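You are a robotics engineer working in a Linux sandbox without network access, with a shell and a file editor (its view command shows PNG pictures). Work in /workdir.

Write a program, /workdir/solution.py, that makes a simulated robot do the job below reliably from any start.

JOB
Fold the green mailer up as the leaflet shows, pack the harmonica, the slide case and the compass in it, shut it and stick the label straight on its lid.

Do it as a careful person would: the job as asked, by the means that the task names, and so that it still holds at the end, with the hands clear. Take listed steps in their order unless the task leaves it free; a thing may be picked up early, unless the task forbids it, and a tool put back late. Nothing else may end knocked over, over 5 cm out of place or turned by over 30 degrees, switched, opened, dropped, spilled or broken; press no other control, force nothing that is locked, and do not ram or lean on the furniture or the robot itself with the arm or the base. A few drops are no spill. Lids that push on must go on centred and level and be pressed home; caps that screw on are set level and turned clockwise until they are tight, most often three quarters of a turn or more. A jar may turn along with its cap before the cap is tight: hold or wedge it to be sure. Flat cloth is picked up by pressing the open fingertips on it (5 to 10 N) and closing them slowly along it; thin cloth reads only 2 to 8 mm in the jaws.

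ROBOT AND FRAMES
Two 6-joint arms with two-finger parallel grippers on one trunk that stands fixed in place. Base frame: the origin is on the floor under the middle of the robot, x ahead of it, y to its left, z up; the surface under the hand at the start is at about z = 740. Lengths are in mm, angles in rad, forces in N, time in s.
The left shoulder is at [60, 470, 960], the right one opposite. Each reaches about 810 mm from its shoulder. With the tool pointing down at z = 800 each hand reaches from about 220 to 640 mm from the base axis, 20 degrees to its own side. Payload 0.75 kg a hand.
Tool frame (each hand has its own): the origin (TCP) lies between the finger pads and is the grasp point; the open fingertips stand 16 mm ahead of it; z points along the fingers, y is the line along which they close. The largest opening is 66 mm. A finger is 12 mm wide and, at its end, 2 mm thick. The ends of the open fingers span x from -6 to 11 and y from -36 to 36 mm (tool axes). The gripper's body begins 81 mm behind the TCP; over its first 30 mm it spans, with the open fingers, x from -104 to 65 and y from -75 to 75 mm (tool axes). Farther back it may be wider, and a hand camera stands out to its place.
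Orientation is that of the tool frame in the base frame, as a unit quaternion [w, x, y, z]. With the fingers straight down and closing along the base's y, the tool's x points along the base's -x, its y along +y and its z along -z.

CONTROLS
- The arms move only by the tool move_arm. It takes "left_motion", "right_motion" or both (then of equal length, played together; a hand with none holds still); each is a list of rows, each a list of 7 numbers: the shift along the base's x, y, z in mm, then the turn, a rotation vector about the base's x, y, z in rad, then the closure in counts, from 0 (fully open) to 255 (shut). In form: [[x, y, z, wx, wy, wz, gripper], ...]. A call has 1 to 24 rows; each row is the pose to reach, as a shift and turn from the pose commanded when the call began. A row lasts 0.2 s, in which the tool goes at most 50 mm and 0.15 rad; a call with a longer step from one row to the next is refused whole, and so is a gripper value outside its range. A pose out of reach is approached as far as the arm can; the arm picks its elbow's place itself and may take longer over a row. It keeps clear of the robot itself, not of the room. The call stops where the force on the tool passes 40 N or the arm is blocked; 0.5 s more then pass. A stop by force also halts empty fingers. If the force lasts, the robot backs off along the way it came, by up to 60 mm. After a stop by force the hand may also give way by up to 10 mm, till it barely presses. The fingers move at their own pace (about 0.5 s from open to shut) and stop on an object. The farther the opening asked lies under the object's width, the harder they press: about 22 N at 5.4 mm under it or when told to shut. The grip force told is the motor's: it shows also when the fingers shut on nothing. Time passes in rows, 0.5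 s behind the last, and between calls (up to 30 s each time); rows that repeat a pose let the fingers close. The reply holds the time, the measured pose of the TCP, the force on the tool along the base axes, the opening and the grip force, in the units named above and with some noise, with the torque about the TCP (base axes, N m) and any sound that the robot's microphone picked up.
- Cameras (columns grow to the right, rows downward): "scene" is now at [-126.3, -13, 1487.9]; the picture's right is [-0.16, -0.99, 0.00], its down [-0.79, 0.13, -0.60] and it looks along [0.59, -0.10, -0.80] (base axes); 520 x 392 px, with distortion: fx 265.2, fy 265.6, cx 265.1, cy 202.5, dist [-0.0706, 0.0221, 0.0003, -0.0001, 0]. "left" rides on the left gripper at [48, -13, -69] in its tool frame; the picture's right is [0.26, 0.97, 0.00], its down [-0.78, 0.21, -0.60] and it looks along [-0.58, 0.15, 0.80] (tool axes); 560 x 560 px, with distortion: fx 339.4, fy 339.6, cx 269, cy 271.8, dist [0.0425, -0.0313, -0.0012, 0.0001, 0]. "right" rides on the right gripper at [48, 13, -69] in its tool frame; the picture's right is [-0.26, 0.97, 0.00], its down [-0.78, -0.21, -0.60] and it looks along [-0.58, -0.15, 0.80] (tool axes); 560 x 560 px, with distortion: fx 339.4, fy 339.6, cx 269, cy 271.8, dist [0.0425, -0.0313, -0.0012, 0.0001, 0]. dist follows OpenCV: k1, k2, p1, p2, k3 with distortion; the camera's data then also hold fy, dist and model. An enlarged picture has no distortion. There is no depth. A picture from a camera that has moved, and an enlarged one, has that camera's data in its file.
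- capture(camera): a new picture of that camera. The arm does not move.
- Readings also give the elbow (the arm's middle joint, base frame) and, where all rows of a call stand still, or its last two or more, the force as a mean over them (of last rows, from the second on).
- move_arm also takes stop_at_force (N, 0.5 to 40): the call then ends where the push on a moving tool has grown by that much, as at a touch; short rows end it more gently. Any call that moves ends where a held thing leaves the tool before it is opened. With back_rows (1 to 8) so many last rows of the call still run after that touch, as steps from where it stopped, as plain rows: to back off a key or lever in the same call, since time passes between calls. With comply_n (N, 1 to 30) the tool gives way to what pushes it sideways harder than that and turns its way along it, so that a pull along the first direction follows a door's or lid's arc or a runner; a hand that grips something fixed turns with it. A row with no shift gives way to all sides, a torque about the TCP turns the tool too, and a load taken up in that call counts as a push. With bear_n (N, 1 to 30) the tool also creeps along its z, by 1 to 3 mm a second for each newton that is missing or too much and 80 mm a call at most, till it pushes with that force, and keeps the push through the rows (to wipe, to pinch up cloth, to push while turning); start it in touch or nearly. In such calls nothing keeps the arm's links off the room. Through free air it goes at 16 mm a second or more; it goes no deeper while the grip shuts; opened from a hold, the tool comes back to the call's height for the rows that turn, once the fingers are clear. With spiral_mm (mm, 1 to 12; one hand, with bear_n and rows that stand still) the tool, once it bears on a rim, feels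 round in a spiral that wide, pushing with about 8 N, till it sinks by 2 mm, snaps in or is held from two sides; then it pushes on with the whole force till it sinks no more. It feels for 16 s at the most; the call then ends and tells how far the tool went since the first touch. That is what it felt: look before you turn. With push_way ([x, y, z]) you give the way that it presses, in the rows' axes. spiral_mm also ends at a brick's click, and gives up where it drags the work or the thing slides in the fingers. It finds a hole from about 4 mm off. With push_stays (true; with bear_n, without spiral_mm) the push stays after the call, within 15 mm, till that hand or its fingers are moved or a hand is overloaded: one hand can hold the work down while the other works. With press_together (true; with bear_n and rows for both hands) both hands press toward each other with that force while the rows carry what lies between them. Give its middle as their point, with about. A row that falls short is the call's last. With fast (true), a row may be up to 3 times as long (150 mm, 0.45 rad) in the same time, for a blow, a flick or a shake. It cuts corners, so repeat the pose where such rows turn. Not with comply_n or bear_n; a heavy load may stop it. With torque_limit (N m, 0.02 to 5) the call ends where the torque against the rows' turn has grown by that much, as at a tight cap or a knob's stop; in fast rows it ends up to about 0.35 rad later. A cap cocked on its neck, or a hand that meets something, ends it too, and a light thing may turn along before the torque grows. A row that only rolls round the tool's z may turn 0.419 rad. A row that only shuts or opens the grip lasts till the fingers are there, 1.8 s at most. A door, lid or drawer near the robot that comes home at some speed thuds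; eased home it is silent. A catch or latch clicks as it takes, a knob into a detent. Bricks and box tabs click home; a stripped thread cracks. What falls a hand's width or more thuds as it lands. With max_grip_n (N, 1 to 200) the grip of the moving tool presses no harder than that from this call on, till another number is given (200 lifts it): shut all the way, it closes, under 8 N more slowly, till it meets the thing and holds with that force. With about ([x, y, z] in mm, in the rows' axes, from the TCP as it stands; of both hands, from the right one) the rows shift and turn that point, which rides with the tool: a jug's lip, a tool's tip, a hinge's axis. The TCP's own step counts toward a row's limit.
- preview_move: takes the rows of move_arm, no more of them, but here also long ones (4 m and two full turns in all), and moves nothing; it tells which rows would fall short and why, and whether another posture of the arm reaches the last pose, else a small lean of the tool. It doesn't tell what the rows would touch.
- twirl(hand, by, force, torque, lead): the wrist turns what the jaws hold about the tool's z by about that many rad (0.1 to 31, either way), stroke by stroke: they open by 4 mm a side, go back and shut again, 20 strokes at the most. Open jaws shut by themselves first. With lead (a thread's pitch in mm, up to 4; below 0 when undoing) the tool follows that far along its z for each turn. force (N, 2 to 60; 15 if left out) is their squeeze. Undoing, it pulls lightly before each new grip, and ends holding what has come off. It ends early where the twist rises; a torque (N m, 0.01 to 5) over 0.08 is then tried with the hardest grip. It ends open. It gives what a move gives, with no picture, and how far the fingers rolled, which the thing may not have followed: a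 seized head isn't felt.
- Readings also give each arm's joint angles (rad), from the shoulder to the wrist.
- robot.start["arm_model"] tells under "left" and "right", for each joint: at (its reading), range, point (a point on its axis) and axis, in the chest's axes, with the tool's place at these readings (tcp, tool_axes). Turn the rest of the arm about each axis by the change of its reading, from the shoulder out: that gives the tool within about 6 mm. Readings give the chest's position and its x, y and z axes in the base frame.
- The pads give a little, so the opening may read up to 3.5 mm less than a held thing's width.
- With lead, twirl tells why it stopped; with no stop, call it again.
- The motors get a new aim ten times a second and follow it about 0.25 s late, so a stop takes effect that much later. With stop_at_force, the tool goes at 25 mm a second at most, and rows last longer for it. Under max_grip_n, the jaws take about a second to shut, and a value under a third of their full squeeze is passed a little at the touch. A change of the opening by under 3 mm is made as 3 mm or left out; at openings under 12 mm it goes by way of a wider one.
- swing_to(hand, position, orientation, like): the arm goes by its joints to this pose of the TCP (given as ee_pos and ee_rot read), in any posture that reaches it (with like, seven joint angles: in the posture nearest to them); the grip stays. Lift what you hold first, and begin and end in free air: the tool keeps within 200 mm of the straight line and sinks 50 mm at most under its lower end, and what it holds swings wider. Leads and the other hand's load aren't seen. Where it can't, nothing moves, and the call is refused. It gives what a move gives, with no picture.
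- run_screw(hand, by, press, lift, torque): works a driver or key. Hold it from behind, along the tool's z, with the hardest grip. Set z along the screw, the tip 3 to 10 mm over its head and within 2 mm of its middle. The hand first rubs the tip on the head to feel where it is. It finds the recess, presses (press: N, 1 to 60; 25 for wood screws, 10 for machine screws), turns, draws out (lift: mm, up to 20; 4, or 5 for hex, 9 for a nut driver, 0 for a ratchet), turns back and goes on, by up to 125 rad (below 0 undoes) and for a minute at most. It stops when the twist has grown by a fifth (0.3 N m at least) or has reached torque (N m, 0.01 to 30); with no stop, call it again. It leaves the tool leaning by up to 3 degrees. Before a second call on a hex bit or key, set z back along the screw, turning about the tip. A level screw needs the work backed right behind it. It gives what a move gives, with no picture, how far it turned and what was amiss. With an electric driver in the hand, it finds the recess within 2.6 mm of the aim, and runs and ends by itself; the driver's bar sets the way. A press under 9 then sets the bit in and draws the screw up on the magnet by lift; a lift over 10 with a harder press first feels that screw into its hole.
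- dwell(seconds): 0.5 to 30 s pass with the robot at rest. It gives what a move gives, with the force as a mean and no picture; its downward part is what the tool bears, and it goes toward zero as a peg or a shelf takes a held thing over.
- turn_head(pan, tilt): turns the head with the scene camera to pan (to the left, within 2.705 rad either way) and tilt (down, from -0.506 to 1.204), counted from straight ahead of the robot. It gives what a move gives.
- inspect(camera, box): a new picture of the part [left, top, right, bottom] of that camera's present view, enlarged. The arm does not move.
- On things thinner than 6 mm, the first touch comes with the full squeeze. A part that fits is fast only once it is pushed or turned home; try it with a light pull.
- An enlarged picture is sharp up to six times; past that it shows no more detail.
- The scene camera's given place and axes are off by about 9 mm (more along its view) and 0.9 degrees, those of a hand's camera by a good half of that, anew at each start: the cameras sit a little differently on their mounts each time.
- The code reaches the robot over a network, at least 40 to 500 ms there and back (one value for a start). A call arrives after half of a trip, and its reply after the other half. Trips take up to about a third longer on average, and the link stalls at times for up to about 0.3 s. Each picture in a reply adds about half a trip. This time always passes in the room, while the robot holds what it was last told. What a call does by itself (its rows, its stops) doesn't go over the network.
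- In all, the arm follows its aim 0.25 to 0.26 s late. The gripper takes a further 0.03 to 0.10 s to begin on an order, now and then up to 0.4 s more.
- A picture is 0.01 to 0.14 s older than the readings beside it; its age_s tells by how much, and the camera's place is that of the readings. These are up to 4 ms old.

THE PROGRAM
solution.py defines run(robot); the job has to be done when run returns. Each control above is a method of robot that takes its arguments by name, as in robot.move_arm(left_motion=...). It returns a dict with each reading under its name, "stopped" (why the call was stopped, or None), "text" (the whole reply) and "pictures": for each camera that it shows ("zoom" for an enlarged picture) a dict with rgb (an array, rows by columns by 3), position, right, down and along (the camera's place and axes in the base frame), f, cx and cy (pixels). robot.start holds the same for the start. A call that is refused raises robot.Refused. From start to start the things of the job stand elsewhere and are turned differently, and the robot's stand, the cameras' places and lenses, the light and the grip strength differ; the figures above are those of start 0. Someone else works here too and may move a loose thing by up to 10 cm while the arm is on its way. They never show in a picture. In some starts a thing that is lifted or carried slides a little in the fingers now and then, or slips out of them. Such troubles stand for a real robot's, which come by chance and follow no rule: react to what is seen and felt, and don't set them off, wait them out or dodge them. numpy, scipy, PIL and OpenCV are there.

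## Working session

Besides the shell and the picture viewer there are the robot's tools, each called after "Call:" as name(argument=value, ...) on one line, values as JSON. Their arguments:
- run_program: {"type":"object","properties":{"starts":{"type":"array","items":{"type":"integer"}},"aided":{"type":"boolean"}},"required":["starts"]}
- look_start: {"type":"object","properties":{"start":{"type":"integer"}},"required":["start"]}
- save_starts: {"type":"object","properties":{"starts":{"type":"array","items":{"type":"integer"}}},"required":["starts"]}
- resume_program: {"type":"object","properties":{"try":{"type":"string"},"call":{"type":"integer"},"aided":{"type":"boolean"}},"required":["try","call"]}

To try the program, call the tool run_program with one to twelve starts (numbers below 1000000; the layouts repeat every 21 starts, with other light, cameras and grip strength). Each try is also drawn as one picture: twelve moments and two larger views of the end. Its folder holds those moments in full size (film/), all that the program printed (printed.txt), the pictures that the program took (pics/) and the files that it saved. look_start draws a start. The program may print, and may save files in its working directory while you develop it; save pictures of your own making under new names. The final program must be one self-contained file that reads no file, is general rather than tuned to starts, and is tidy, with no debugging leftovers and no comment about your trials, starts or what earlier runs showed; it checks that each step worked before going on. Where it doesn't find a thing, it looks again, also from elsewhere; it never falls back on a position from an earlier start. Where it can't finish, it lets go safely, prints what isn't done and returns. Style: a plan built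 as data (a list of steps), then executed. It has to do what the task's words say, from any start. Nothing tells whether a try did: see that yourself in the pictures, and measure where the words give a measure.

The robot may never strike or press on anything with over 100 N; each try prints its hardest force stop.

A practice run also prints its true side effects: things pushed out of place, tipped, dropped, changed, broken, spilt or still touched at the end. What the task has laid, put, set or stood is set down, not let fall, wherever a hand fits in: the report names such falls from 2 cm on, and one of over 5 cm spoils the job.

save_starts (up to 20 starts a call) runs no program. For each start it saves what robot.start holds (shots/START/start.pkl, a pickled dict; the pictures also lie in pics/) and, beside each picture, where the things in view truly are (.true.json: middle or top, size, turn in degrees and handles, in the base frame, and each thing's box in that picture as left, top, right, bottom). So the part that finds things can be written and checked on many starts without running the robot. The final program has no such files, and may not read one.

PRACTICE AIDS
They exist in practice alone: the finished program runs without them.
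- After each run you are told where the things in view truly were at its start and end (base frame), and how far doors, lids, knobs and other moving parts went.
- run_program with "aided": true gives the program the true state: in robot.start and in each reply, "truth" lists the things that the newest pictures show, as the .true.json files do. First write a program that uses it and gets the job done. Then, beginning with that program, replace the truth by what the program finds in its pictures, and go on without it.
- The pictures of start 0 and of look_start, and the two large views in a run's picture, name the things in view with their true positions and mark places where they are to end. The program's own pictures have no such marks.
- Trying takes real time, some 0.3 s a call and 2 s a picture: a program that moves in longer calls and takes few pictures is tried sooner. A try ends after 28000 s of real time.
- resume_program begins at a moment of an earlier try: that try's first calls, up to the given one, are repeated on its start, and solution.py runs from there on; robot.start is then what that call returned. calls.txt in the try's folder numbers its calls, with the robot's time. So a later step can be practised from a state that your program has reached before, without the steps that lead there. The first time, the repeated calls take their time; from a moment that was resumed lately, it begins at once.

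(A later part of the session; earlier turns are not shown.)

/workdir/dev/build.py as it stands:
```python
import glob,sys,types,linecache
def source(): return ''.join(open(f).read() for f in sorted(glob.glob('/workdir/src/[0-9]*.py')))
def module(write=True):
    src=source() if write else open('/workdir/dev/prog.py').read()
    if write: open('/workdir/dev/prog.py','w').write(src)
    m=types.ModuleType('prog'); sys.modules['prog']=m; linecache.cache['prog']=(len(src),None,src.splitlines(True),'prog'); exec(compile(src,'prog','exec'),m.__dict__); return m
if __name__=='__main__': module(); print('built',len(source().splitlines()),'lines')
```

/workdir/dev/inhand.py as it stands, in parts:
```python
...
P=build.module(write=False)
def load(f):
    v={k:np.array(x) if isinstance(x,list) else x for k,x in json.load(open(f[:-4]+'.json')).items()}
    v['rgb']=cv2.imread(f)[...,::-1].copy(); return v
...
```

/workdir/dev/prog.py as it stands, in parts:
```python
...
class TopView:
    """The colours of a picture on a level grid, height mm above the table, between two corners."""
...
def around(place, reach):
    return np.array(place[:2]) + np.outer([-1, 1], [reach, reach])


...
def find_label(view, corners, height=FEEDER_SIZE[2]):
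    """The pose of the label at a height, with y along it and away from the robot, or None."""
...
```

```bash
cd /workdir && ls runs/111_start115 runs/111_start115/film && tail -75 runs/111_start115/calls.txt | cut -c1-150; cat src/40_things.py
```

```text
runs/111_start115:
calls.txt
film
film.png
pics
printed.txt
solution.py

runs/111_start115/film:
00_0s.png
01_26s.png
02_71s.png
03_106s.png
04_172s.png
05_259s.png
06_419s.png
07_602s.png
08_749s.png
09_895s.png
10_1116s.png
11_1278s.png
599 1148.6 s swing_to
600 1148.8 s inspect
601 1149.3 s inspect
602 1151.1 s swing_to
603 1152.8 s swing_to
604 1153.0 s inspect
605 1154.7 s move_arm
606 1158.5 s move_arm
607 1159.6 s move_arm
608 1164.9 s move_arm
609 1166.6 s move_arm
610 1170.3 s move_arm
611 1186.0 s dwell
612 1188.1 s move_arm
613 1189.9 s swing_to
614 1190.1 s inspect
615 1190.8 s inspect
616 1192.8 s swing_to
617 1194.2 s swing_to
618 1194.3 s inspect
619 1195.8 s move_arm
620 1197.9 s move_arm
621 1198.1 s inspect
622 1202.2 s move_arm
623 1204.5 s move_arm
624 1206.1 s swing_to
625 1207.6 s swing_to
626 1207.8 s inspect
627 1208.1 s inspect
628 1208.5 s inspect
629 1210.0 s swing_to
630 1211.4 s swing_to
631 1213.2 s move_arm
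632 1215.8 s move_arm
633 1219.0 s move_arm
634 1222.2 s move_arm
635 1223.6 s swing_to
636 1225.1 s swing_to
637 1226.6 s swing_to
638 1226.8 s inspect
639 1228.8 s swing_to
640 1230.6 s swing_to
641 1230.7 s inspect
642 1231.1 s inspect
643 1231.5 s inspect
644 1231.7 s inspect
645 1233.3 s swing_to
646 1234.8 s swing_to
647 1236.5 s move_arm
648 1239.2 s move_arm
649 1242.3 s move_arm
650 1245.6 s move_arm
651 1246.9 s swing_to
652 1248.5 s swing_to
653 1250.1 s swing_to
654 1250.3 s inspect
655 1252.4 s swing_to
656 1254.1 s swing_to
657 1254.3 s inspect
658 1254.6 s inspect
659 1255.0 s inspect
660 1255.3 s inspect
661 1256.8 s swing_to
662 1258.3 s swing_to
663 1260.0 s move_arm
664 1262.7 s move_arm
665 1265.8 s move_arm
666 1269.1 s move_arm
667 1270.4 s swing_to
668 1271.9 s swing_to
669 1273.4 s swing_to
670 1273.6 s inspect
671 1275.7 s swing_to
672 1277.4 s swing_to
673 1277.6 s inspect
# ---------------------------------------------------------------- finding the other things

class Block(namedtuple("Block", "pose size base")):
    """An upright box that stands base mm above the table. Its length lies along its frame's x."""

    def points(self):
        spans = [np.linspace(-s / 2, s / 2, int(s / 12) + 2) for s in self.size]
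        return to_world(self.pose, lattice(*spans) + [0, 0, self.base + self.size[2] / 2])

    def covers(self, point):
        return (abs(to_local(self.pose, point)[:2]) < np.array(self.size[:2]) / 2).all()


Patch = namedtuple("Patch", "pose length width fullness")
Item = namedtuple("Item", "size round inset coloured colour")
ITEMS = {
    "harmonica": Item((100, 27, 18), False, (86, 23), (5, 13), lambda top: (top.red - .8 * top.yellow - .1) / .12),
    "slide case": Item((54, 54, 17), False, (44, 27), (0, 7), lambda top: (top.yellow - abs(top.red) - .22) / .2),
    "compass": Item((50, 50, 16), True, (47, 47), (1, 14), lambda top: (top.yellow + top.red - .7) / .2),
}
BOARD_TOP = 8
LABEL_SIZE = (50, 76, 1)
FEEDER_SIZE = (120, 118, 75)
FEEDER_BEHIND_LABEL = 45
WHOLE_TABLE = ((180, -700), (800, 700))


def white_balanced(rgb):
    """A picture without the camera's colour cast, which its nearly grey parts tell."""
    sample = rgb[::4, ::4].reshape(-1, 3) + 1
    grey = sample[np.ptp(sample, axis=1) < .25 * sample.mean(1)].sum(0) + 1
    return rgb * np.float32(grey.mean() / grey)


class TopView:
    """The colours of a picture on a level grid, height mm above the table, between two corners."""

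    def __init__(self, view, corners, height, pitch=.5):
        (x0, y0), (x1, y1) = corners
        self.pitch = pitch
        cells = np.dstack(np.meshgrid(np.arange(x0, x1, pitch), np.arange(y0, y1, pitch)))
        self.grid = at_height(cells, TABLE + height)
        pixels = np.float32(project(view, self.grid))
        pixels[(self.grid - view["position"]) @ view["along"] < 30] = -9
        red, green, blue = cv2.split(cv2.remap(white_balanced(blur(view["rgb"], .7)), pixels, None, cv2.INTER_LINEAR))
        self.light = (red + green + blue) / 3
        self.yellow = (np.minimum(red, green) - blue) / (self.light + 10)
        self.red = (red - green) / (self.light + 10)
        self.wood = (self.yellow > .17) & (self.red > .12)

    def patches(self, mask, thinnest, gap):
        """The rectangles round the parts of a mask that are thick enough, joined over gaps."""
        mask = blobs(mask, int(thinnest / self.pitch))
        count, labels = cv2.connectedComponents(cv2.dilate(mask, np.ones((int(gap / self.pitch) + 1,) * 2)))
        found = []
        for k in range(1, count):
            hull = cv2.convexHull(np.float32(self.grid[(labels == k) & (mask > 0)][:, :2]))
            (x, y), (a, b), angle = cv2.minAreaRect(hull)
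            found.append(Patch(np.array([x, y, np.radians(angle + 90 * (a < b))]), max(a, b), min(a, b),
                               cv2.contourArea(hull) / (a * b + 1)))
        return found


def best_patch(patches, length, width, tolerance):
    def misfit(patch):
        return max(abs(patch.length - length), abs(patch.width - width))

    return min((p for p in patches if misfit(p) < tolerance), key=misfit, default=None)


def draw_item(item, yaw, slant, pitch):
    """An item's coloured rim and sides as a view with this slant shows them at the level of its top."""
    def outline(size):
        corners = [cos_sin(a) for a in range(0, 360, 10)] if item.round else [(1, 1), (-1, 1), (-1, -1), (1, -1)]
        return (np.array(corners) * size[:2] / 2) @ rot_z(yaw)[:2, :2].T

    half = int((max(item.size) / 2 + 18) / pitch)
    image = np.zeros((2 * half + 1, 2 * half + 1), np.uint8)
    for size, depths, value in ((item.size, item.coloured, 1), (item.inset, (0, item.coloured[0]), 0)):
        points = np.vstack([outline(size) + slant * depth for depth in depths])
        cv2.fillConvexPoly(image, cv2.convexHull(np.int32((points / pitch + half) * 16)), value, shift=4)
    return blur(image, 1)


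def match_item(view, item, corners, base, yaws, pitch, reach=np.inf):
    """How well, and at which pose, an item's drawing fits between two corners, within reach of their middle."""
    top = TopView(view, corners, base + item.size[2], pitch)
    allowed = (abs(top.grid[..., :2] - np.mean(corners, 0)) < reach).all(-1)
    colour = blur(np.clip(item.colour(top), 0, 1), 1)
    ray = view["position"] - top.grid.mean((0, 1))
    fits = []
    for yaw in yaws:
        drawing = draw_item(item, yaw, ray[:2] / ray[2], pitch)
        shared, own = (cv2.filter2D(a, -1, b, borderType=cv2.BORDER_CONSTANT) for a, b in (
            (colour, drawing), (colour ** 2, np.float32(blur(drawing, 4 / pitch) > .01))))
        scores = allowed * 2 * shared / (own + (drawing ** 2).sum())
        at = np.unravel_index(scores.argmax(), scores.shape)
        fits.append((scores[at], *top.grid[at][:2], np.radians(yaw)))
    return max(fits)


def around(place, reach):
    return np.array(place[:2]) + np.outer([-1, 1], [reach, reach])


def find_item(view, name, corners, least_fit):
    """An item as a block that lies on the board or on the table, or None."""
    item, base = ITEMS[name], BOARD_TOP
    _, *place, yaw = match_item(view, item, corners, base, range(0, 1 if item.round else 180, 6), 1.5)
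    near = around(place, max(item.size) / 2 + 20)
    if TopView(view, near, base, 2).wood.mean() < .15:
        base = 0
    yaws = [0] if item.round else np.degrees(yaw) + np.arange(-6, 7)
    fit, *pose = match_item(view, item, near, base, yaws, .5)
    return Block(np.array(pose), item.size, base) if fit > least_fit else None


def find_label(view, corners, height=FEEDER_SIZE[2]):
    """The pose of the label at a height, with y along it and away from the robot, or None."""
    top = TopView(view, corners, height)
    paper = cv2.morphologyEx(top.light, cv2.MORPH_CLOSE, np.ones((7, 7)))
    patches = [patch for share in (.9, .85, .78, .7)
               for patch in top.patches(paper > share * np.percentile(paper, 99.5), 1.5, 0)]
    patch = best_patch(patches, *LABEL_SIZE[1::-1], 9)
    return patch and np.array([*patch.pose[:2], (patch.pose[2] + np.pi / 2) % np.pi - np.pi])


def feeder_under(label):
    """The feeder together with the label that hangs over its front."""
    depth = FEEDER_BEHIND_LABEL + (FEEDER_SIZE[1] + LABEL_SIZE[1]) / 2
    middle = to_world(label, [0, (depth - LABEL_SIZE[1]) / 2, 0])
    return Block(np.r_[middle[:2], label[2]], (FEEDER_SIZE[0], depth, FEEDER_SIZE[2]), 0)


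def find_board(view):
    top = TopView(view, WHOLE_TABLE, BOARD_TOP, 2)
    patch = best_patch(top.patches(top.wood, 10, 0), 260, 160, 70)
    return patch and Block(patch.pose, (patch.length, patch.width, BOARD_TOP), 0)


def leaflet_points(view):
    """Points that fill the room above the pale paper at the back of the table."""
    top = TopView(view, ((560, -350), (780, 350)), 0, 3)
    pale = (top.light > 1.25 * np.percentile(top.light, 35)) & (top.yellow < .15)
    paper = blobs(cv2.morphologyEx(np.uint8(pale), cv2.MORPH_CLOSE, np.ones((5, 5))), 7)
    foot = top.grid[::4, ::4][paper[::4, ::4] > 0]
    return (foot + np.arange(0, 200, 25)[:, None, None] * UP).reshape(-1, 3)
```

```bash
cd /workdir && cat dev/mont.py && python3 dev/mont.py 4 380 111_start115 660 730
```

```text
"""mont.py cols height RUN first last [kinds] -> pics/a.png : the program's own pictures of an unaided run"""
import sys,glob,os,cv2,numpy as np
cols,h,run,a,b=int(sys.argv[1]),int(sys.argv[2]),sys.argv[3],int(sys.argv[4]),int(sys.argv[5]); kinds=sys.argv[6:] 
fs=[f for f in sorted(glob.glob(f'/workdir/runs/{run}/pics/*.png')) if a<=int(os.path.basename(f).split('_')[0])<=b and (not kinds or any(k in os.path.basename(f) for k in kinds))]
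ims=[]
for f in fs:
    im=cv2.imread(f); s=h/max(im.shape[:2]); im=cv2.resize(im,None,fx=s,fy=s,interpolation=cv2.INTER_AREA)
    t=np.zeros((h,h,3),np.uint8); t[:im.shape[0],:im.shape[1]]=im[:h,:h]
    cv2.putText(t,os.path.basename(f)[:-4],(3,14),0,.45,(0,255,255),1); ims.append(t)
while len(ims)%cols: ims.append(np.zeros((h,h,3),np.uint8))
cv2.imwrite('/workdir/pics/a.png',np.vstack([np.hstack(ims[i:i+cols]) for i in range(0,len(ims),cols)])); print(len(fs))
19
```

View /workdir/pics/a.png

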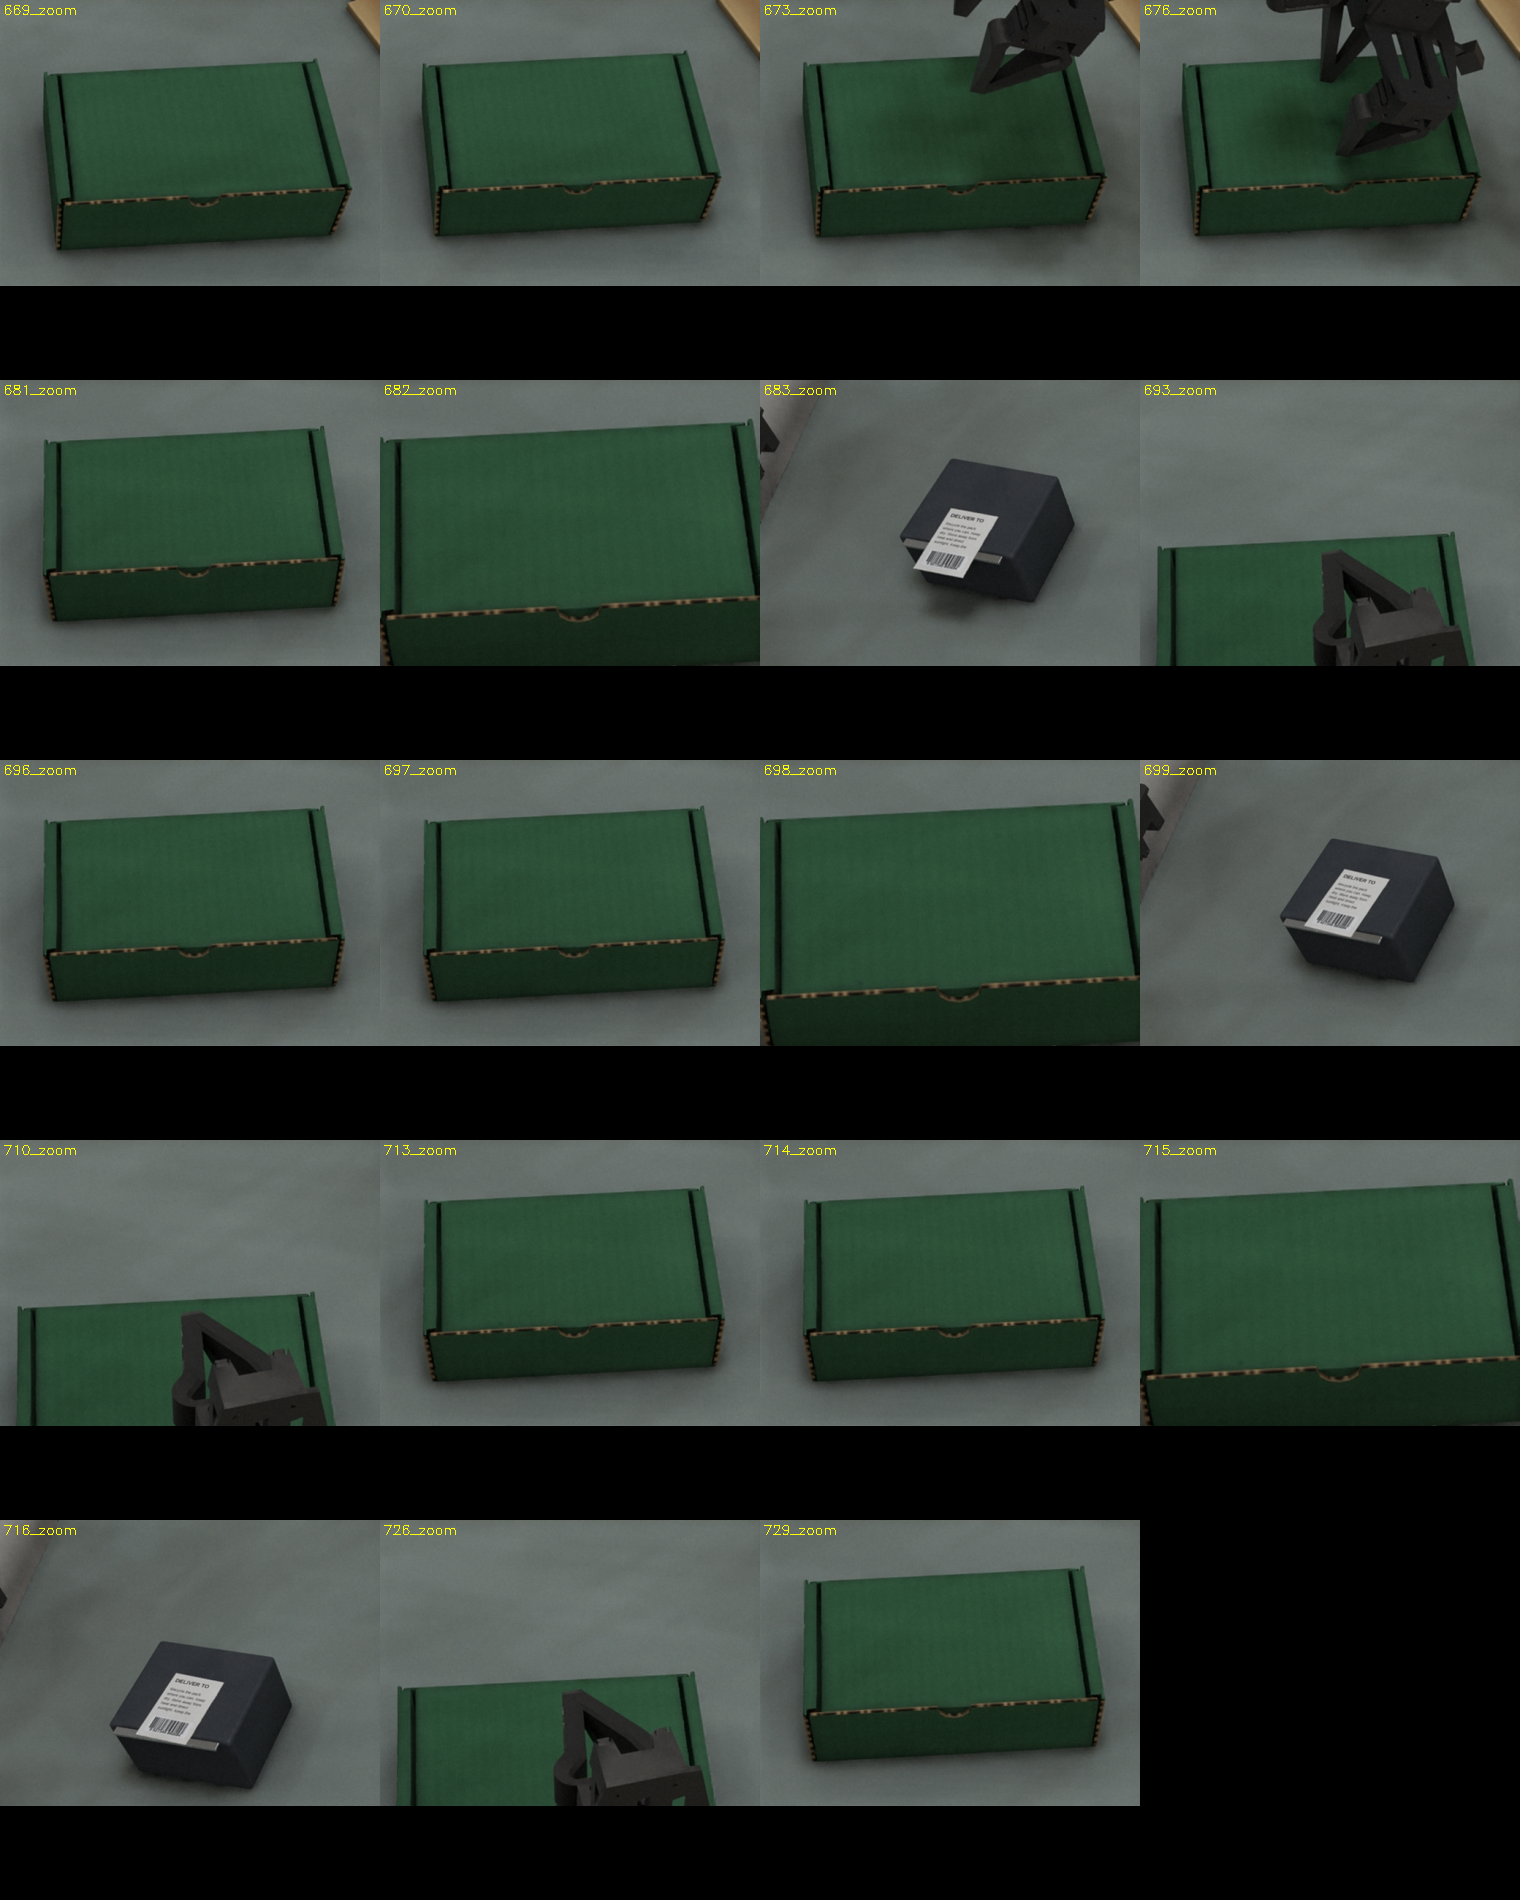

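```bash
cd /workdir && cat dev/inhand.py; cat src/20_arms.py
```

```text
"""offset_in_hand on saved pictures of unaided runs (nominal camera mount)"""
import sys,glob,json,os; sys.path.insert(0,'/workdir/dev')
import build,numpy as np,cv2
P=build.module(write=False)
def load(f):
    v={k:np.array(x) if isinstance(x,list) else x for k,x in json.load(open(f[:-4]+'.json')).items()}
    v['rgb']=cv2.imread(f)[...,::-1].copy(); return v
MOUNT=np.array([[-.26,.97,0],[-.78,-.21,-.6],[-.58,-.15,.8]]).T
def hand_of(v):
    u,_,w=np.linalg.svd(MOUNT); axes=P.camera_axes(v)@(u@w).T
    return P.Aim(v['position']-axes@(np.array([48,13,-69])-P.TIP),axes)
def off(v,name):
    hand=hand_of(v); rot=P.PLACES[name].picked@hand.axes.T
    view=P.placed(v,rot@(v['position']-hand.tip)+(P.TABLE+P.GRASP_HEIGHT)*P.UP,rot@P.camera_axes(v))
    return view,P.match_item(view,P.ITEMS[name],P.around((0,0),80),0,[0],1)
if __name__=='__main__':
    v=load('/workdir/runs/104_start42/pics/668_right.png'); view,m=off(v,'compass'); print(m)
    top=P.TopView(view,P.around((0,0),80),16,1); c=np.clip(P.ITEMS['compass'].colour(top),0,1)
    cv2.imwrite('/workdir/pics/a.png',np.hstack([cv2.resize(np.dstack([np.uint8(x)]*3),(560,560))[::-1] for x in (top.light,c*255)]+[v['rgb'][...,::-1]]))
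# ---------------------------------------------------------------- the arms

TIP = np.array([2.5, 0, 16.0])
LINKS = np.array([[0, 0, 0], [59.55, 0, 300], [0, 0, 200], [0, 0, 100], [0, 0, 104.7], [0, 0, 95]])
JOINT_ENDS = np.array([[-3.05, -1.815, .035, -3.05, -1.83, -3.05], [3.05, 1.222, 3.1, 3.05, 2.199, 3.05]])
JOINT_STIFFNESS = np.array([100, 265, 227, 60, 210, 60.0])
DOWN = np.diag([-1.0, 1, -1])
OPEN = 66
Order = namedtuple("Order", "tcp axes width")


class Aim(namedtuple("Aim", "tip axes width force", defaults=(None, (0, 0, 0)))):
    """A pose of the fingertips, the opening (None keeps it) and the force to push with."""

    def shifted(self, by):
        return self._replace(tip=np.add(self.tip, by))

    def backed(self, by):
        return self.shifted(-by * self.axes[:, 2])

    def opened(self, width):
        return self._replace(width=width)

    def pushing(self, force):
        return self._replace(force=np.multiply(force, 1.0))

    def mirrored(self, side):
        flip = np.array([side, 1, 1])
        return Aim(flip * self.tip, flip[:, None] * self.axes * [1, side, 1], self.width, flip * self.force)

    def based(self, pose, side):
        """In the base frame, an aim that is written for the right hand in the frame of this pose.
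        The left hand works in its mirror image."""
        rot, aim = frame(pose)[0], self.mirrored(side)
        return Aim(to_world(pose, aim.tip), rot @ aim.axes, aim.width, rot @ aim.force)

    def seen_from(self, pose, side):
        rot = frame(pose)[0]
        return Aim(to_local(pose, self.tip), rot.T @ self.axes, self.width, rot.T @ self.force).mirrored(side)


def shoulder(side):
    return np.array([60, -470 * side, 960.0])


def forward(side, joints):
    """TCP, tool axes, and each joint's point and axis. The joints may be a stack of postures."""
    rot, point, pivots, axes = np.eye(3), shoulder(side) + 0 * joints[..., :3], [], []
    for k, link in enumerate(LINKS):
        axis = np.array([0, 0, side] if k in (0, 3, 5) else [0, 1, 0])
        rot = rot @ Rotation.from_rotvec(joints[..., k, None] * axis).as_matrix()
        pivots.append(point)
        axes.append(rot @ axis)
        point = point + rot @ link
    return point, rot, np.stack(pivots, -2), np.stack(axes, -2)


def postures(side, aim):
    """The joints that reach an aim, with the wrist bent down and with it bent up."""
    wrist = aim.tip - aim.axes @ (TIP + [0, 0, 200]) - shoulder(side)
    upper, fore = np.hypot(59.55, 300), 300
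    bend = (wrist @ wrist - upper ** 2 - fore ** 2) / (2 * upper * fore)
    if bend > 1:
        raise Failed("a place is out of reach")
    bend, crank, swivel = np.arccos(bend), np.arctan2(59.55, 300), np.arctan2(wrist[1], wrist[0])
    lift = (np.arctan2(np.hypot(*wrist[:2]), wrist[2])
            - np.arctan2(fore * np.sin(bend), upper + fore * np.cos(bend)))
    forearm = spin([0, 0, swivel]) @ spin([0, lift + bend, 0])
    a, b, c = Rotation.from_matrix(forearm.T @ aim.axes).as_euler("ZYZ")
    return [np.array([swivel, lift - crank, bend + crank, *angles]) * [side, 1, 1, side, 1, side]
            for angles in ((a, b, c), (a - np.copysign(np.pi, a), -b, c - np.copysign(np.pi, c)))]


def freedom(side, aims, bent_up=False):
    """How many degrees the joints keep from their ends and from a straight wrist along these aims."""
    try:
        joints = np.unwrap([postures(side, aim)[bent_up] for aim in aims], axis=0)
    except Failed:
        return -90
    return np.degrees(min((joints - JOINT_ENDS[0]).min(), (JOINT_ENDS[1] - joints).min(),
                          abs(joints[:, 4]).min(), joints[:, 2].min() - .45))


def joint_lag(side, joints, heading):
    """How far weight and friction leave the joints off their command when they head that way."""
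    _, axes, pivots, joint_axes = forward(side, joints)
    centres = np.vstack([.3 * pivots[1] + .7 * pivots[2], (pivots[2:5] + pivots[3:]) / 2,
                         pivots[5] + axes @ [-12, 0, -5]])
    weights = np.outer([.79, .32, .41, .115, .85], -9.81e-3 * UP)
    upper, fore = (joint_axes[k] @ np.cross(centres[k - 1:] - pivots[k], weights[k - 1:]).sum(0) for k in (1, 2))
    sag = np.array([0, .07 + .145 * upper, .1 * fore, 0, .05, 0])
    friction = np.array([.13, .145 * upper - .09, .55, .15, .25, .2])
    return np.radians(sag - friction * heading)


def tip_slopes(side, joints):
    """How the fingertips shift with each joint, a row each."""
    tcp, axes, pivots, joint_axes = forward(side, joints)
    return np.cross(joint_axes, tcp + axes @ TIP - pivots)


class Arm:
    """One arm: its readings, the errors in them, and what it was last told."""

    def __init__(self, side, reading):
        self.side = side
        self.errors = np.zeros(12)  # six joint offsets, then the turn and the shift of the camera's mount
        self.read(reading)
        self.rest()

    @property
    def offsets(self):
        return self.errors[:6]

    def read(self, reading):
        name = HAND[self.side]
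        self.joints = np.delete(reading[name + "_joint angles"], 2)
        self.tcp, self.width = np.array(reading[name + "_ee_pos"]), reading[name + "_width"]
        self.squeeze = reading[name + "_grasp_force"]

    def true_aim(self):
        tcp, axes = forward(self.side, self.joints + self.offsets)[:2]
        return Aim(self.tcp + tcp - forward(self.side, self.joints)[0] + axes @ TIP, axes, self.width)

    def miss(self):
        return np.linalg.norm(self.true_aim().tip - self.aim.tip)

    def rest(self):
        self.aim = self.true_aim()
        self.planned, self.heading, self.trim = self.joints, np.zeros(6), np.zeros(6)
        self.order = self.command(self.width)

    def command(self, width):
        joints = self.planned - joint_lag(self.side, self.planned, self.heading) + self.trim
        return Order(*forward(self.side, joints)[:2], width)

    def head_for(self, aim):
        """The command under which the soft joints bring the fingertips to the aim and push there."""
        joints = min(postures(self.side, aim), key=lambda q: abs(q - self.planned).sum()) - self.offsets
        joints += tip_slopes(self.side, joints) @ aim.force / 1000 / JOINT_STIFFNESS
        self.heading = np.clip(self.heading + (joints - self.planned) / np.radians(.08), -1, 1)
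        self.aim, self.planned, self.trim = aim, joints, .9 * self.trim
        return self.command(aim.width)

    def correct(self, error):
        """The command that takes this error out of the fingertips' place."""
        slopes = tip_slopes(self.side, self.joints)[:3]
        for k, change in enumerate(-np.linalg.solve(slopes @ slopes.T + 400 * np.eye(3), slopes @ error)):
            if abs(change) * np.linalg.norm(slopes[k]) < .4:
                continue
            goes_on = self.heading[k] * np.sign(change) > .9
            self.trim[k] = change + (self.trim[k] if goes_on else self.joints[k] - self.planned[k])
            self.heading[k] = np.sign(change)
        return self.command(self.aim.width)


def between(start, end, share):
    """The aim or command part of the way from one to another."""
    return type(start)(*[spin(share * turn_between(a, b)) @ a if np.ndim(a) == 2 else a + share * np.subtract(b, a)
                         for a, b in zip(start, end)])


def in_rows(start, ends, step, turn):
    """Rows that lead all hands through the ends, in steps of at most that length, turn and 3 N."""
    rows = []
    for end in ends:
        sizes = [np.linalg.norm(turn_between(start[s].axes, e.axes)) / turn for s, e in end.items()]
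        sizes += [np.linalg.norm(np.subtract(a, b)) / most for s in end
                  for a, b, most in zip(start[s][::3], end[s][::3], (step, 3))]
        count = max(1, int(np.ceil(max(sizes) - 1e-6)))
        rows += [{s: between(start[s], end[s], (k + 1) / count) for s in end} for k in range(count)]
        start = end
    return rows


class Rig:
    """Both arms, moved by aims in the base frame."""

    def __init__(self, robot):
        self.robot = robot
        self.arms = {side: Arm(side, robot.start) for side in HAND}
        self.hold_still()

    def read(self, reply):
        for arm in self.arms.values():
            arm.read(reply)
        return reply

    def wait(self, seconds):
        self.read(self.robot.dwell(seconds=seconds))

    def set_order(self, arm):
        x, y, z, w = Rotation.from_matrix(arm.order.axes).as_quat()
        return self.read(self.robot.swing_to(hand=HAND[arm.side], position=arm.order.tcp.tolist(),
                                             orientation=np.array([w, x, y, z]).tolist(),
                                             like=np.insert(arm.planned, 2, 0).tolist()))

    def hold_still(self):
        """Command both hands to where they stand, which gives rows a known origin again."""
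        for arm in self.arms.values():
            width = arm.order.width
            arm.rest()
            arm.aim, arm.order = arm.aim.opened(width), arm.order._replace(width=width)
            try:
                self.set_order(arm)
            except self.robot.Refused:
                arm.order = Order(*forward(arm.side, arm.joints)[:2], width)

    def swing(self, side, joints):
        """Go by the joints, through free air, to these true joint angles; by rows where that is refused."""
        arm = self.arms[side]
        arm.planned, arm.trim = joints - arm.offsets, np.zeros(6)
        arm.heading = np.sign(arm.planned - arm.joints)
        tcp, axes = forward(side, joints)[:2]
        before = arm.order
        arm.aim, arm.order = Aim(tcp + axes @ TIP, axes, before.width), arm.command(before.width)
        try:
            stopped = self.set_order(arm)["stopped"]
        except self.robot.Refused:
            goal, arm.order, stopped = arm.order, before, None
            self.play([{side: goal}])
        if stopped:
            self.hold_still()
            raise Failed(stopped)

    def send(self, rows, options):
        motions = {HAND[side] + "_motion": [
            [*(row[side].tcp - arm.order.tcp).tolist(), *turn_between(arm.order.axes, row[side].axes).tolist(),
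             int(round(255 * (1 - np.clip(row[side].width / OPEN, 0, 1))))] for row in rows]
            for side, arm in self.arms.items() if side in rows[0]}
        reply = self.read(self.robot.move_arm(**motions, **options))
        for side, order in rows[-1].items():
            self.arms[side].order = order
        return reply

    def play(self, rows, **options):
        """Send rows of commands and return the replies' text. Card that slides off a finger stops
        a call; the rows then go on."""
        said, stops = "", 0
        while rows:
            orders = {side: arm.order for side, arm in self.arms.items()}
            rows = in_rows(orders, rows, 46, .125)
            far = [k for k, row in enumerate(rows)
                   if any(np.linalg.norm(turn_between(orders[s].axes, row[s].axes)) > 1.3 for s in row)]
            count = min(24, len(rows), *far)
            reply = self.send(rows[:count], options)
            said += reply["text"]
            short = re.search(r"short by ([\d.]+) mm", reply["text"])
            if reply["stopped"] or short:
                plans = {side: dict(vars(arm)) for side, arm in self.arms.items()}
                self.hold_still()
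                stops += 1
                harmless = "left the tool" in reply["stopped"] if reply["stopped"] else float(short[1]) < 5
                if stops > 6 or not harmless:
                    raise Failed(reply["stopped"] or "a place is out of reach")
                for side, arm in self.arms.items():
                    vars(arm).update({key: plans[side][key] for key in ("aim", "planned", "heading", "trim")})
                if reply["stopped"]:
                    count = int(re.search(r"row (\d+)", reply["stopped"])[1]) - 1
                rows = [{**orders, **row} for row in rows]
            rows = rows[count:]
        return said

    def move(self, ways, step=25, turn=.11, hold=0, **options):
        """Lead hands along equally long lists of aims, at step mm and turn rad a row at most."""
        start = {side: self.arms[side].aim for side in ways}
        ends, last = [], start
        for aims in zip(*ways.values()):
            last = {s: a.opened(last[s].width if a.width is None else a.width) for s, a in zip(ways, aims)}
            ends.append(last)
        rows = in_rows(start, ends + ends[-1:] * hold, step, turn)
        orders = [{s: self.arms[s].head_for(aim) for s, aim in row.items()} for row in rows]
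        return self.play(orders, **options)

    def settle(self, side):
        """Bring the fingertips close to their aim in free air."""
        arm = self.arms[side]
        for _ in range(3):
            error = arm.true_aim().tip - arm.aim.tip
            if np.linalg.norm(error) < 2.2:
                break
            self.play([{side: arm.correct(.7 * error)}])


# ---------------------------------------------------------------- ways through free air

HAND_BALLS = np.array([(0, y, -93, 21) for y in range(-60, 61, 20)] + [(0, 0, z, 38) for z in range(-225, -120, 25)]
                      + [(-108, 0, -117, 29), (-85, 0, -117, 29), (-50, 0, -122, 20), (49, 0, -78, 25)])
FINGER_BALLS = np.array([(2.5, 1, 11, 7), (2, 4, -2, 11), (1, 9, -20, 18), (0, 15, -45, 25), (0, 17, -68, 24)])
ROOMY = 25


def hand_balls(width):
    """Balls (x, y, z, radius) in the tool frame that cover a hand."""
    finger = FINGER_BALLS + [0, width / 2, 0, 0]
    return np.vstack([HAND_BALLS, finger, finger * [1, -1, 1, 1]])


def arm_balls(side, joints, width, load=()):
    """Centres and radii of balls that cover an arm and its load in a stack of postures."""
    tcp, axes, pivots, _ = forward(side, joints)
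    balls = np.vstack([hand_balls(width), *load])
    shares = np.linspace(0, .85, 7)[:, None]
    forearm = pivots[:, None, 2] * (1 - shares) + pivots[:, None, 4] * shares
    return (np.hstack([tcp[:, None] + balls[:, :3] @ axes.transpose(0, 2, 1), forearm]),
            np.r_[balls[:, 3], np.full(len(shares), 40)])


def free_room(tree, points):
    """How far points are from the obstacles in the tree and from the robot's trunk."""
    return np.minimum(tree.query(points, distance_upper_bound=80)[0],
                      np.maximum(points[..., 0] - 168, points[..., 2] - 873))


class Router:
    """Finds joint postures that lead one arm clear of the table, the things, the trunk and the other arm."""

    def __init__(self, rig, side, obstacles, load=()):
        self.side, self.arm, self.load = side, rig.arms[side], load
        other = rig.arms[-side]
        centres, self.other_radii = arm_balls(-side, (other.joints + other.offsets)[None], other.width)
        self.other, self.tree = centres[0], cKDTree(obstacles)

    def room(self, joints):
        centres, radii = arm_balls(self.side, joints, self.arm.width, self.load)
        gaps = [free_room(self.tree, centres), centres[..., 2] - TABLE,
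                (np.linalg.norm(centres[:, :, None] - self.other, axis=-1) - self.other_radii).min(-1)]
        return (np.min(gaps, 0) - radii).min(1)

    def leg_cost(self, start, end):
        length = np.linalg.norm((end - start) * [1, 1, 1, .4, .5, .3])
        room = self.room(np.linspace(start, end, int(length / .03) + 2))
        return .1 + length + (np.maximum(0, ROOMY - room) ** 2).sum() / 400 + 30 * (room.min() < 0)

    def stops_near(self, joints):
        tcp, axes = forward(self.side, joints)[:2]
        aim, out = Aim(tcp + axes @ TIP, axes), np.array([0, -self.side, 0])
        for by in (70 * UP, 150 * UP, -80 * axes[:, 2], 60 * UP + 120 * out, 140 * UP + 200 * out):
            if freedom(self.side, [aim.shifted(by)], bool(joints[4] < 0)) > 2:
                yield postures(self.side, aim.shifted(by))[bool(joints[4] < 0)]

    def route(self, goal):
        start = self.arm.joints + self.arm.offsets
        if self.room(np.linspace(start, goal, 40)).min() > ROOMY:
            return [start, goal]
        stops = [start, goal, *self.stops_near(start), *self.stops_near(goal), postures(self.side, home(self.side))[0]]
        costs = np.zeros((len(stops), len(stops)))
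        for i, j in zip(*np.triu_indices(len(stops), 1)):
            costs[i, j] = self.leg_cost(stops[i], stops[j])
        before = dijkstra(costs, directed=False, indices=1, return_predecessors=True)[1]
        way = [0]
        while way[-1] != 1:
            way.append(before[way[-1]])
        return [stops[k] for k in way]


def home(side):
    return Aim(np.array([280, -430.0 * side, 1000]), DOWN)
```

```bash
cd /workdir && cat src/35_calibration.py; sed -n 1,200p src/00_head.py
```

```text
# ---------------------------------------------------------------- calibration on the flat blank

HALF_OUTLINE = (
    [(0, -104.5), (6, -106), (10, -110.5), (11, -115.3), (96, -115.3), (96, -113.8), (122.5, -111.8), (148, -97.8),
     (148, -63.5), (145, -60.5), (130, -60.5)],
    [(150, -58), (158, -58), (158, -54), (220.5, -51), (220.5, 51), (158, 54), (158, 58), (150, 58)],
    [(145, 60.5), (148, 63.5), (148, 97.8), (122.5, 111.8), (104, 113.2)],
    [(105, 123.5), (115, 133.5), (126, 147.5), (137, 164), (137, 201.5), (89, 218), (88.5, 225.5), (83, 226),
     (83, 254), (81, 263.5), (76, 271), (68.5, 276), (59, 278), (0, 278)])
Match = namedtuple("Match", "points pixels normals change")


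def outline_samples():
    """Points along the flat blank's upper edge, and the outward normals there."""
    samples = []
    for run in HALF_OUTLINE:
        for a, b in zip(np.array(run), np.array(run[1:])):
            along, length = unit(b - a), np.linalg.norm(b - a)
            count = int((length - 3) / 4)
            for d in 1.5 + (np.arange(count) + .5) * (length - 3) / max(1, count):
                samples += [[(s * x, y) for x, y in (a + d * along, along[::-1] * [1, -1])] for s in HAND]
    samples = np.array(samples)
    return at_height(samples[:, 0], CARD), at_height(samples[:, 1], 0)


def match_outline(view, pose, spread):
    """Find the blank's outline in a view, while correcting its camera by about spread (rad, mm)."""
    points, outward = outline_samples()
    world, beyond, further = (to_world(pose, points + d) for d in (0, outward / 2, np.cross(UP, outward) / 2))
    rgb = blur(view["rgb"], .7)
    green, light = rgb[..., 1] - (rgb[..., 0] + rgb[..., 2]) / 2, rgb.mean(-1)
    card = blur(green, .7) > .24 * (blur(light, .7) + 8)
    if card.sum() < 500:
        return None
    dark = cv2.dilate(blobs((light < .75 * np.median(light[card])) & ~card, 11), np.ones((11, 11)))
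    change, each = np.zeros(6), np.arange(len(points))
    for reach in (60, 40, 25, 12, 6, 3, 3):
        camera = nudged(view, change)
        pixels = project(camera, world)
        normals = (project(camera, further) - pixels)[:, ::-1] * [1, -1]
        normals *= (np.sign(((project(camera, beyond) - pixels) * normals).sum(1))
                    / np.linalg.norm(normals, axis=1))[:, None]
        steps = np.arange(-reach - 2, reach + 2.1, .5)
        probes = (pixels[:, None] + steps[:, None] * normals[:, None]).transpose(2, 0, 1)[::-1]
        levels = map_coordinates(green, probes, order=1, mode="nearest")
        drops = (levels[:, :-4] - levels[:, 4:]) * (map_coordinates(dark, probes, order=0, cval=1)[:, 2:-2] == 0)
        best = np.clip(np.argmax(drops * (1 - .3 * abs(steps[2:-2]) / reach), 1), 1, drops.shape[1] - 2)
        a, b, c = (drops[each, best + d] for d in (-1, 0, 1))
        found = steps[2:-2][best] + np.clip((a - c) / np.minimum(a - 2 * b + c, -1e-6), -2, 2) / 4
        good = (b > .2 * np.median(green[card])) & ((world - camera["position"]) @ camera["along"] > 20)
        good &= (pixels > 3).all(1) & (pixels < np.array(green.shape[::-1]) - 4).all(1)
        if good.sum() < 12:
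            return None
        pixels = pixels + found[:, None] * normals

        def misses(c):
            return ((project(nudged(view, c), world[good]) - pixels[good]) * normals[good]).sum(1)

        def residuals(c):
            r = misses(c) / max(.5, reach / 8)
            return np.r_[np.sign(r) * np.sqrt(np.log1p(r * r)), c / np.repeat(spread, 3)]

        change = least_squares(residuals, change, x_scale=np.repeat([.01, 2], 3)).x
    if np.median(abs(misses(change))) > .6:
        return None
    kept = each[good][abs(misses(change)) < 1.5]
    return Match(points[kept], pixels[kept], normals[kept], change)


def hand_view(side, joints, view, errors):
    """A hand's picture with its camera where the joints' offsets and the mount's errors put it."""
    (read_tcp, read_axes), (tcp, axes) = (forward(side, q)[:2] for q in (joints, joints + errors[:6]))
    return placed(view, tcp + axes @ (read_axes.T @ (view["position"] - read_tcp) + errors[9:]),
                  axes @ spin(errors[6:9]) @ read_axes.T @ camera_axes(view))


def solve_errors(rig, sightings, pose, first_pose):
    """Set both arms' errors to what fits all (side, joints, view, match) best; return the blank's pose."""
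    spread = np.r_[np.radians([.5, .5, .7, 2.5, 2.5, 2.5]), [.008] * 3, [3] * 3]

    def residuals(x):
        errors = {LEFT: x[3:15], RIGHT: x[15:]}
        parts = [(x[:3] - first_pose) / [20, 20, .03], x[3:15] / spread, x[15:] / spread]
        for side, joints, view, match in sightings:
            pixels = project(hand_view(side, joints, view, errors[side]), to_world(x[:3], match.points))
            parts.append(((pixels - match.pixels) * match.normals).sum(1) * np.sqrt(20 / len(pixels)))
        return np.concatenate(parts)

    x = least_squares(residuals, np.r_[pose, rig.arms[LEFT].errors, rig.arms[RIGHT].errors],
                      x_scale=np.r_[1, 1, .003, ([.003] * 9 + [1] * 3) * 2], max_nfev=8).x
    rig.arms[LEFT].errors, rig.arms[RIGHT].errors = x[3:15], x[15:]
    return x[:3]


"""Fold the green mailer, pack it, shut it and label it.

The job is the list PLAN at the end of this file. Lengths are in mm, forces in N; angles are in
degrees, except joint angles and the yaw of a pose (rad). A pose is (x, y, yaw) on the table.
The mailer's frame has its origin under the middle of its floor, x to the right, y towards the
lid and z up. Hand targets are poses of the fingertips.
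"""
import re
from collections import namedtuple
from itertools import product

import cv2
import numpy as np
from scipy.ndimage import map_coordinates
from scipy.optimize import least_squares
from scipy.sparse.csgraph import dijkstra
from scipy.spatial import cKDTree
from scipy.spatial.transform import Rotation

TABLE = 740.0
UP = np.array([0, 0, 1.0])
NO_POINTS = np.zeros((0, 3))
LEFT, RIGHT = -1, 1
HAND = {LEFT: "left", RIGHT: "right"}


class Failed(Exception):
    """A step did not have its effect."""


def demand(condition, complaint):
    if not condition:
        raise Failed(complaint)


# ---------------------------------------------------------------- rotations and frames

def unit(v):
    return np.asarray(v, float) / np.linalg.norm(v)


def spin(vector):
    """The rotation matrix of a rotation vector."""
    return cv2.Rodrigues(np.array(vector, float))[0]


def turn_between(start, end):
    return Rotation.from_matrix(end @ start.T).as_rotvec()


def rot_x(degrees):
    return spin([np.radians(degrees), 0, 0])


def rot_y(degrees):
    return spin([0, np.radians(degrees), 0])


def rot_z(degrees):
    return spin([0, 0, np.radians(degrees)])


def cos_sin(degrees):
    return np.cos(np.radians(degrees)), np.sin(np.radians(degrees))


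def tool_axes(fingers, jaws):
    """The orientation whose fingers point one way and close along another."""
    z = unit(fingers)
    y = unit(np.asarray(jaws, float) - z * np.dot(jaws, z))
    return np.c_[np.cross(y, z), y, z]


def frame(pose):
    return spin([0, 0, pose[2]]), np.array([pose[0], pose[1], TABLE])


def to_world(pose, points):
    rot, origin = frame(pose)
    return np.asarray(points, float) @ rot.T + origin


def to_local(pose, points):
    rot, origin = frame(pose)
    return (np.asarray(points, float) - origin) @ rot


def lattice(xs, ys, zs):
    return np.stack(np.meshgrid(xs, ys, zs, indexing="ij"), -1).reshape(-1, 3).astype(float)
```

```bash
cd /workdir && cat > dev/labelpos.py <<'E'
"""labelpos.py RUN n n n : the label's pose in saved zoom pictures (uncorrected camera)"""
import sys,glob; sys.path.insert(0,'/workdir/dev')
from inhand import P,load,np,cv2
run=sys.argv[1]; ims=[]
for n in sys.argv[2:]:
    v=load(glob.glob(f'/workdir/runs/{run}/pics/{int(n):03d}_zoom.png')[0])
    c=P.around((440,340),170)
    l=P.find_label(v,c); print(n,None if l is None else np.round([l[0],l[1],np.degrees(l[2])],1))
    top=P.TopView(v,c,75); ims.append(np.uint8(np.clip(top.light*1.5,0,255)).T[::-1,::-1])
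cv2.imwrite('/workdir/pics/a.png',np.hstack(ims))
E
python3 dev/labelpos.py 111_start115 683 699 716; cat runs/111_start115/pics/683_zoom.json; grep -l "label" runs/*/trace.txt | wc -l; grep -h "NOTE.*Hold" runs/*/trace.txt | cut -c1-200 | tail -40
```

```text
683 [ 433.2  360.4 -102.8]
699 [ 457.7  355.8 -106.1]
716 [ 427.6  362.  -104. ]
{"position": [-126.8, 0.1, 1486.1], "right": [0.0006, -1.0, 0.0], "down": [-0.8126, -0.0005, -0.5828], "along": [0.5828, 0.0003, -0.8126], "f": 1263.2, "cx": 790.0, "cy": 314.1, "age_s": 0.033}82
752 NOTE Hold(aside=np.float64(3.526068439485042), free=np.float64(59.37650250137227), swivel=np.float64(77.69066080147121))
716 NOTE Hold(aside=np.float64(-0.9983362455606714), free=np.float64(68.82780397297847), swivel=np.float64(77.78798202330522))
722 NOTE Hold(aside=np.float64(3.0613855819308093), free=np.float64(62.331671203294775), swivel=np.float64(77.70444414709064))
697 NOTE Hold(aside=np.float64(2.1606247942444723), free=np.float64(67.01826321686536), swivel=np.float64(77.82771209596646))
651 NOTE Hold(aside=np.float64(4.71276833367273), free=np.float64(61.97359030085693), swivel=np.float64(77.97868032313558))
748 NOTE Hold(aside=np.float64(2.971779610054301), free=np.float64(61.294161149134325), swivel=np.float64(79.07266567899595))
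675 NOTE Hold(aside=np.float64(2.490471911228957), free=np.float64(60.9397104319728), swivel=np.float64(78.62244493532148))
676 NOTE Hold(aside=np.float64(4.990297142865652), free=np.float64(67.2098360460219), swivel=np.float64(77.94786925419837))
653 NOTE Hold(aside=np.float64(3.7786499265255236), free=np.float64(67.49916921856762), swivel=np.float64(77.11582118087303))
774 NOTE Hold(aside=np.float64(4.274399626536261), free=np.float64(63.29999491932068), swivel=np.float64(78.1095735819492))
714 NOTE Hold(aside=np.float64(2.448900899711892), free=np.float64(61.800163459505484), swivel=np.float64(77.75838425200388))
645 NOTE Hold(aside=np.float64(5.176755951606205), free=np.float64(63.16461184290176), swivel=np.float64(77.63974619662098))
641 NOTE Hold(aside=np.float64(4.457143845409384), free=np.float64(63.870628273260564), swivel=np.float64(79.42504629438244))
641 NOTE Hold(aside=np.float64(0.44543319578587026), free=np.float64(61.88057101692419), swivel=np.float64(77.80409008269774))
608 NOTE Hold(aside=np.float64(4.564552207226752), free=np.float64(64.54010411723281), swivel=np.float64(77.34342026650258))
714 NOTE Hold(aside=np.float64(4.377740791301683), free=np.float64(62.93542360015442), swivel=np.float64(78.03697990531293))
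608 NOTE Hold(aside=np.float64(0.9465638979948507), free=np.float64(59.955514705945006), swivel=np.float64(77.77339727889358))
673 NOTE Hold(aside=np.float64(3.6677156631821433), free=np.float64(64.58664782047617), swivel=np.float64(76.61939967379075))
676 NOTE Hold(aside=np.float64(1.9526943368850211), free=np.float64(58.23741582899687), swivel=np.float64(76.33575857752362))
718 NOTE Hold(aside=np.float64(3.475018522836384), free=np.float64(60.2771853329632), swivel=np.float64(77.97100399127154))
624 NOTE Hold(aside=np.float64(1.2730685315784809), free=np.float64(64.88055264672442), swivel=np.float64(77.89931919966709))
639 NOTE Hold(aside=np.float64(3.4423186082048964), free=np.float64(64.39354460590732), swivel=np.float64(78.07618167741691))
624 NOTE Hold(aside=np.float64(3.138965651665296), free=np.float64(63.1754851581818), swivel=np.float64(77.7617598190011))
626 NOTE Hold(aside=np.float64(1.7245974668845445), free=np.float64(65.83260309533745), swivel=np.float64(77.86438714951281))
669 NOTE Hold(aside=np.float64(1.9088566310704136), free=np.float64(61.34995308544262), swivel=np.float64(77.05146929497083))
703 NOTE Hold(aside=np.float64(2.4443869218861454), free=np.float64(58.79073990763612), swivel=np.float64(77.66157905611531))
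688 NOTE Hold(aside=np.float64(4.583319638813421), free=np.float64(63.703699792660245), swivel=np.float64(77.78675508377678))
622 NOTE Hold(aside=np.float64(2.6148092368176696), free=np.float64(65.24878348387858), swivel=np.float64(77.64487322216544))
655 NOTE Hold(aside=np.float64(4.091846276107037), free=np.float64(64.49635153316952), swivel=np.float64(77.16460824700532))
635 NOTE Hold(aside=np.float64(5.026039104852362), free=np.float64(63.89612521560139), swivel=np.float64(77.86224391787111))
657 NOTE Hold(aside=np.float64(4.126226822081556), free=np.float64(62.0649563338568), swivel=np.float64(77.87439364580315))
717 NOTE Hold(aside=np.float64(3.815331069683437), free=np.float64(60.72468279087792), swivel=np.float64(77.42106489137096))
637 NOTE Hold(aside=np.float64(5.0240738697464025), free=np.float64(63.978497597435364), swivel=np.float64(78.1007543198645))
614 NOTE Hold(aside=np.float64(-0.07761041791490304), free=np.float64(64.32076338178526), swivel=np.float64(78.58461262553449))
709 NOTE Hold(aside=np.float64(2.4648121290368277), free=np.float64(63.649268790658596), swivel=np.float64(77.66737492076248))
672 NOTE Hold(aside=np.float64(4.347659533086784), free=np.float64(61.957823299057736), swivel=np.float64(78.05997436511102))
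```

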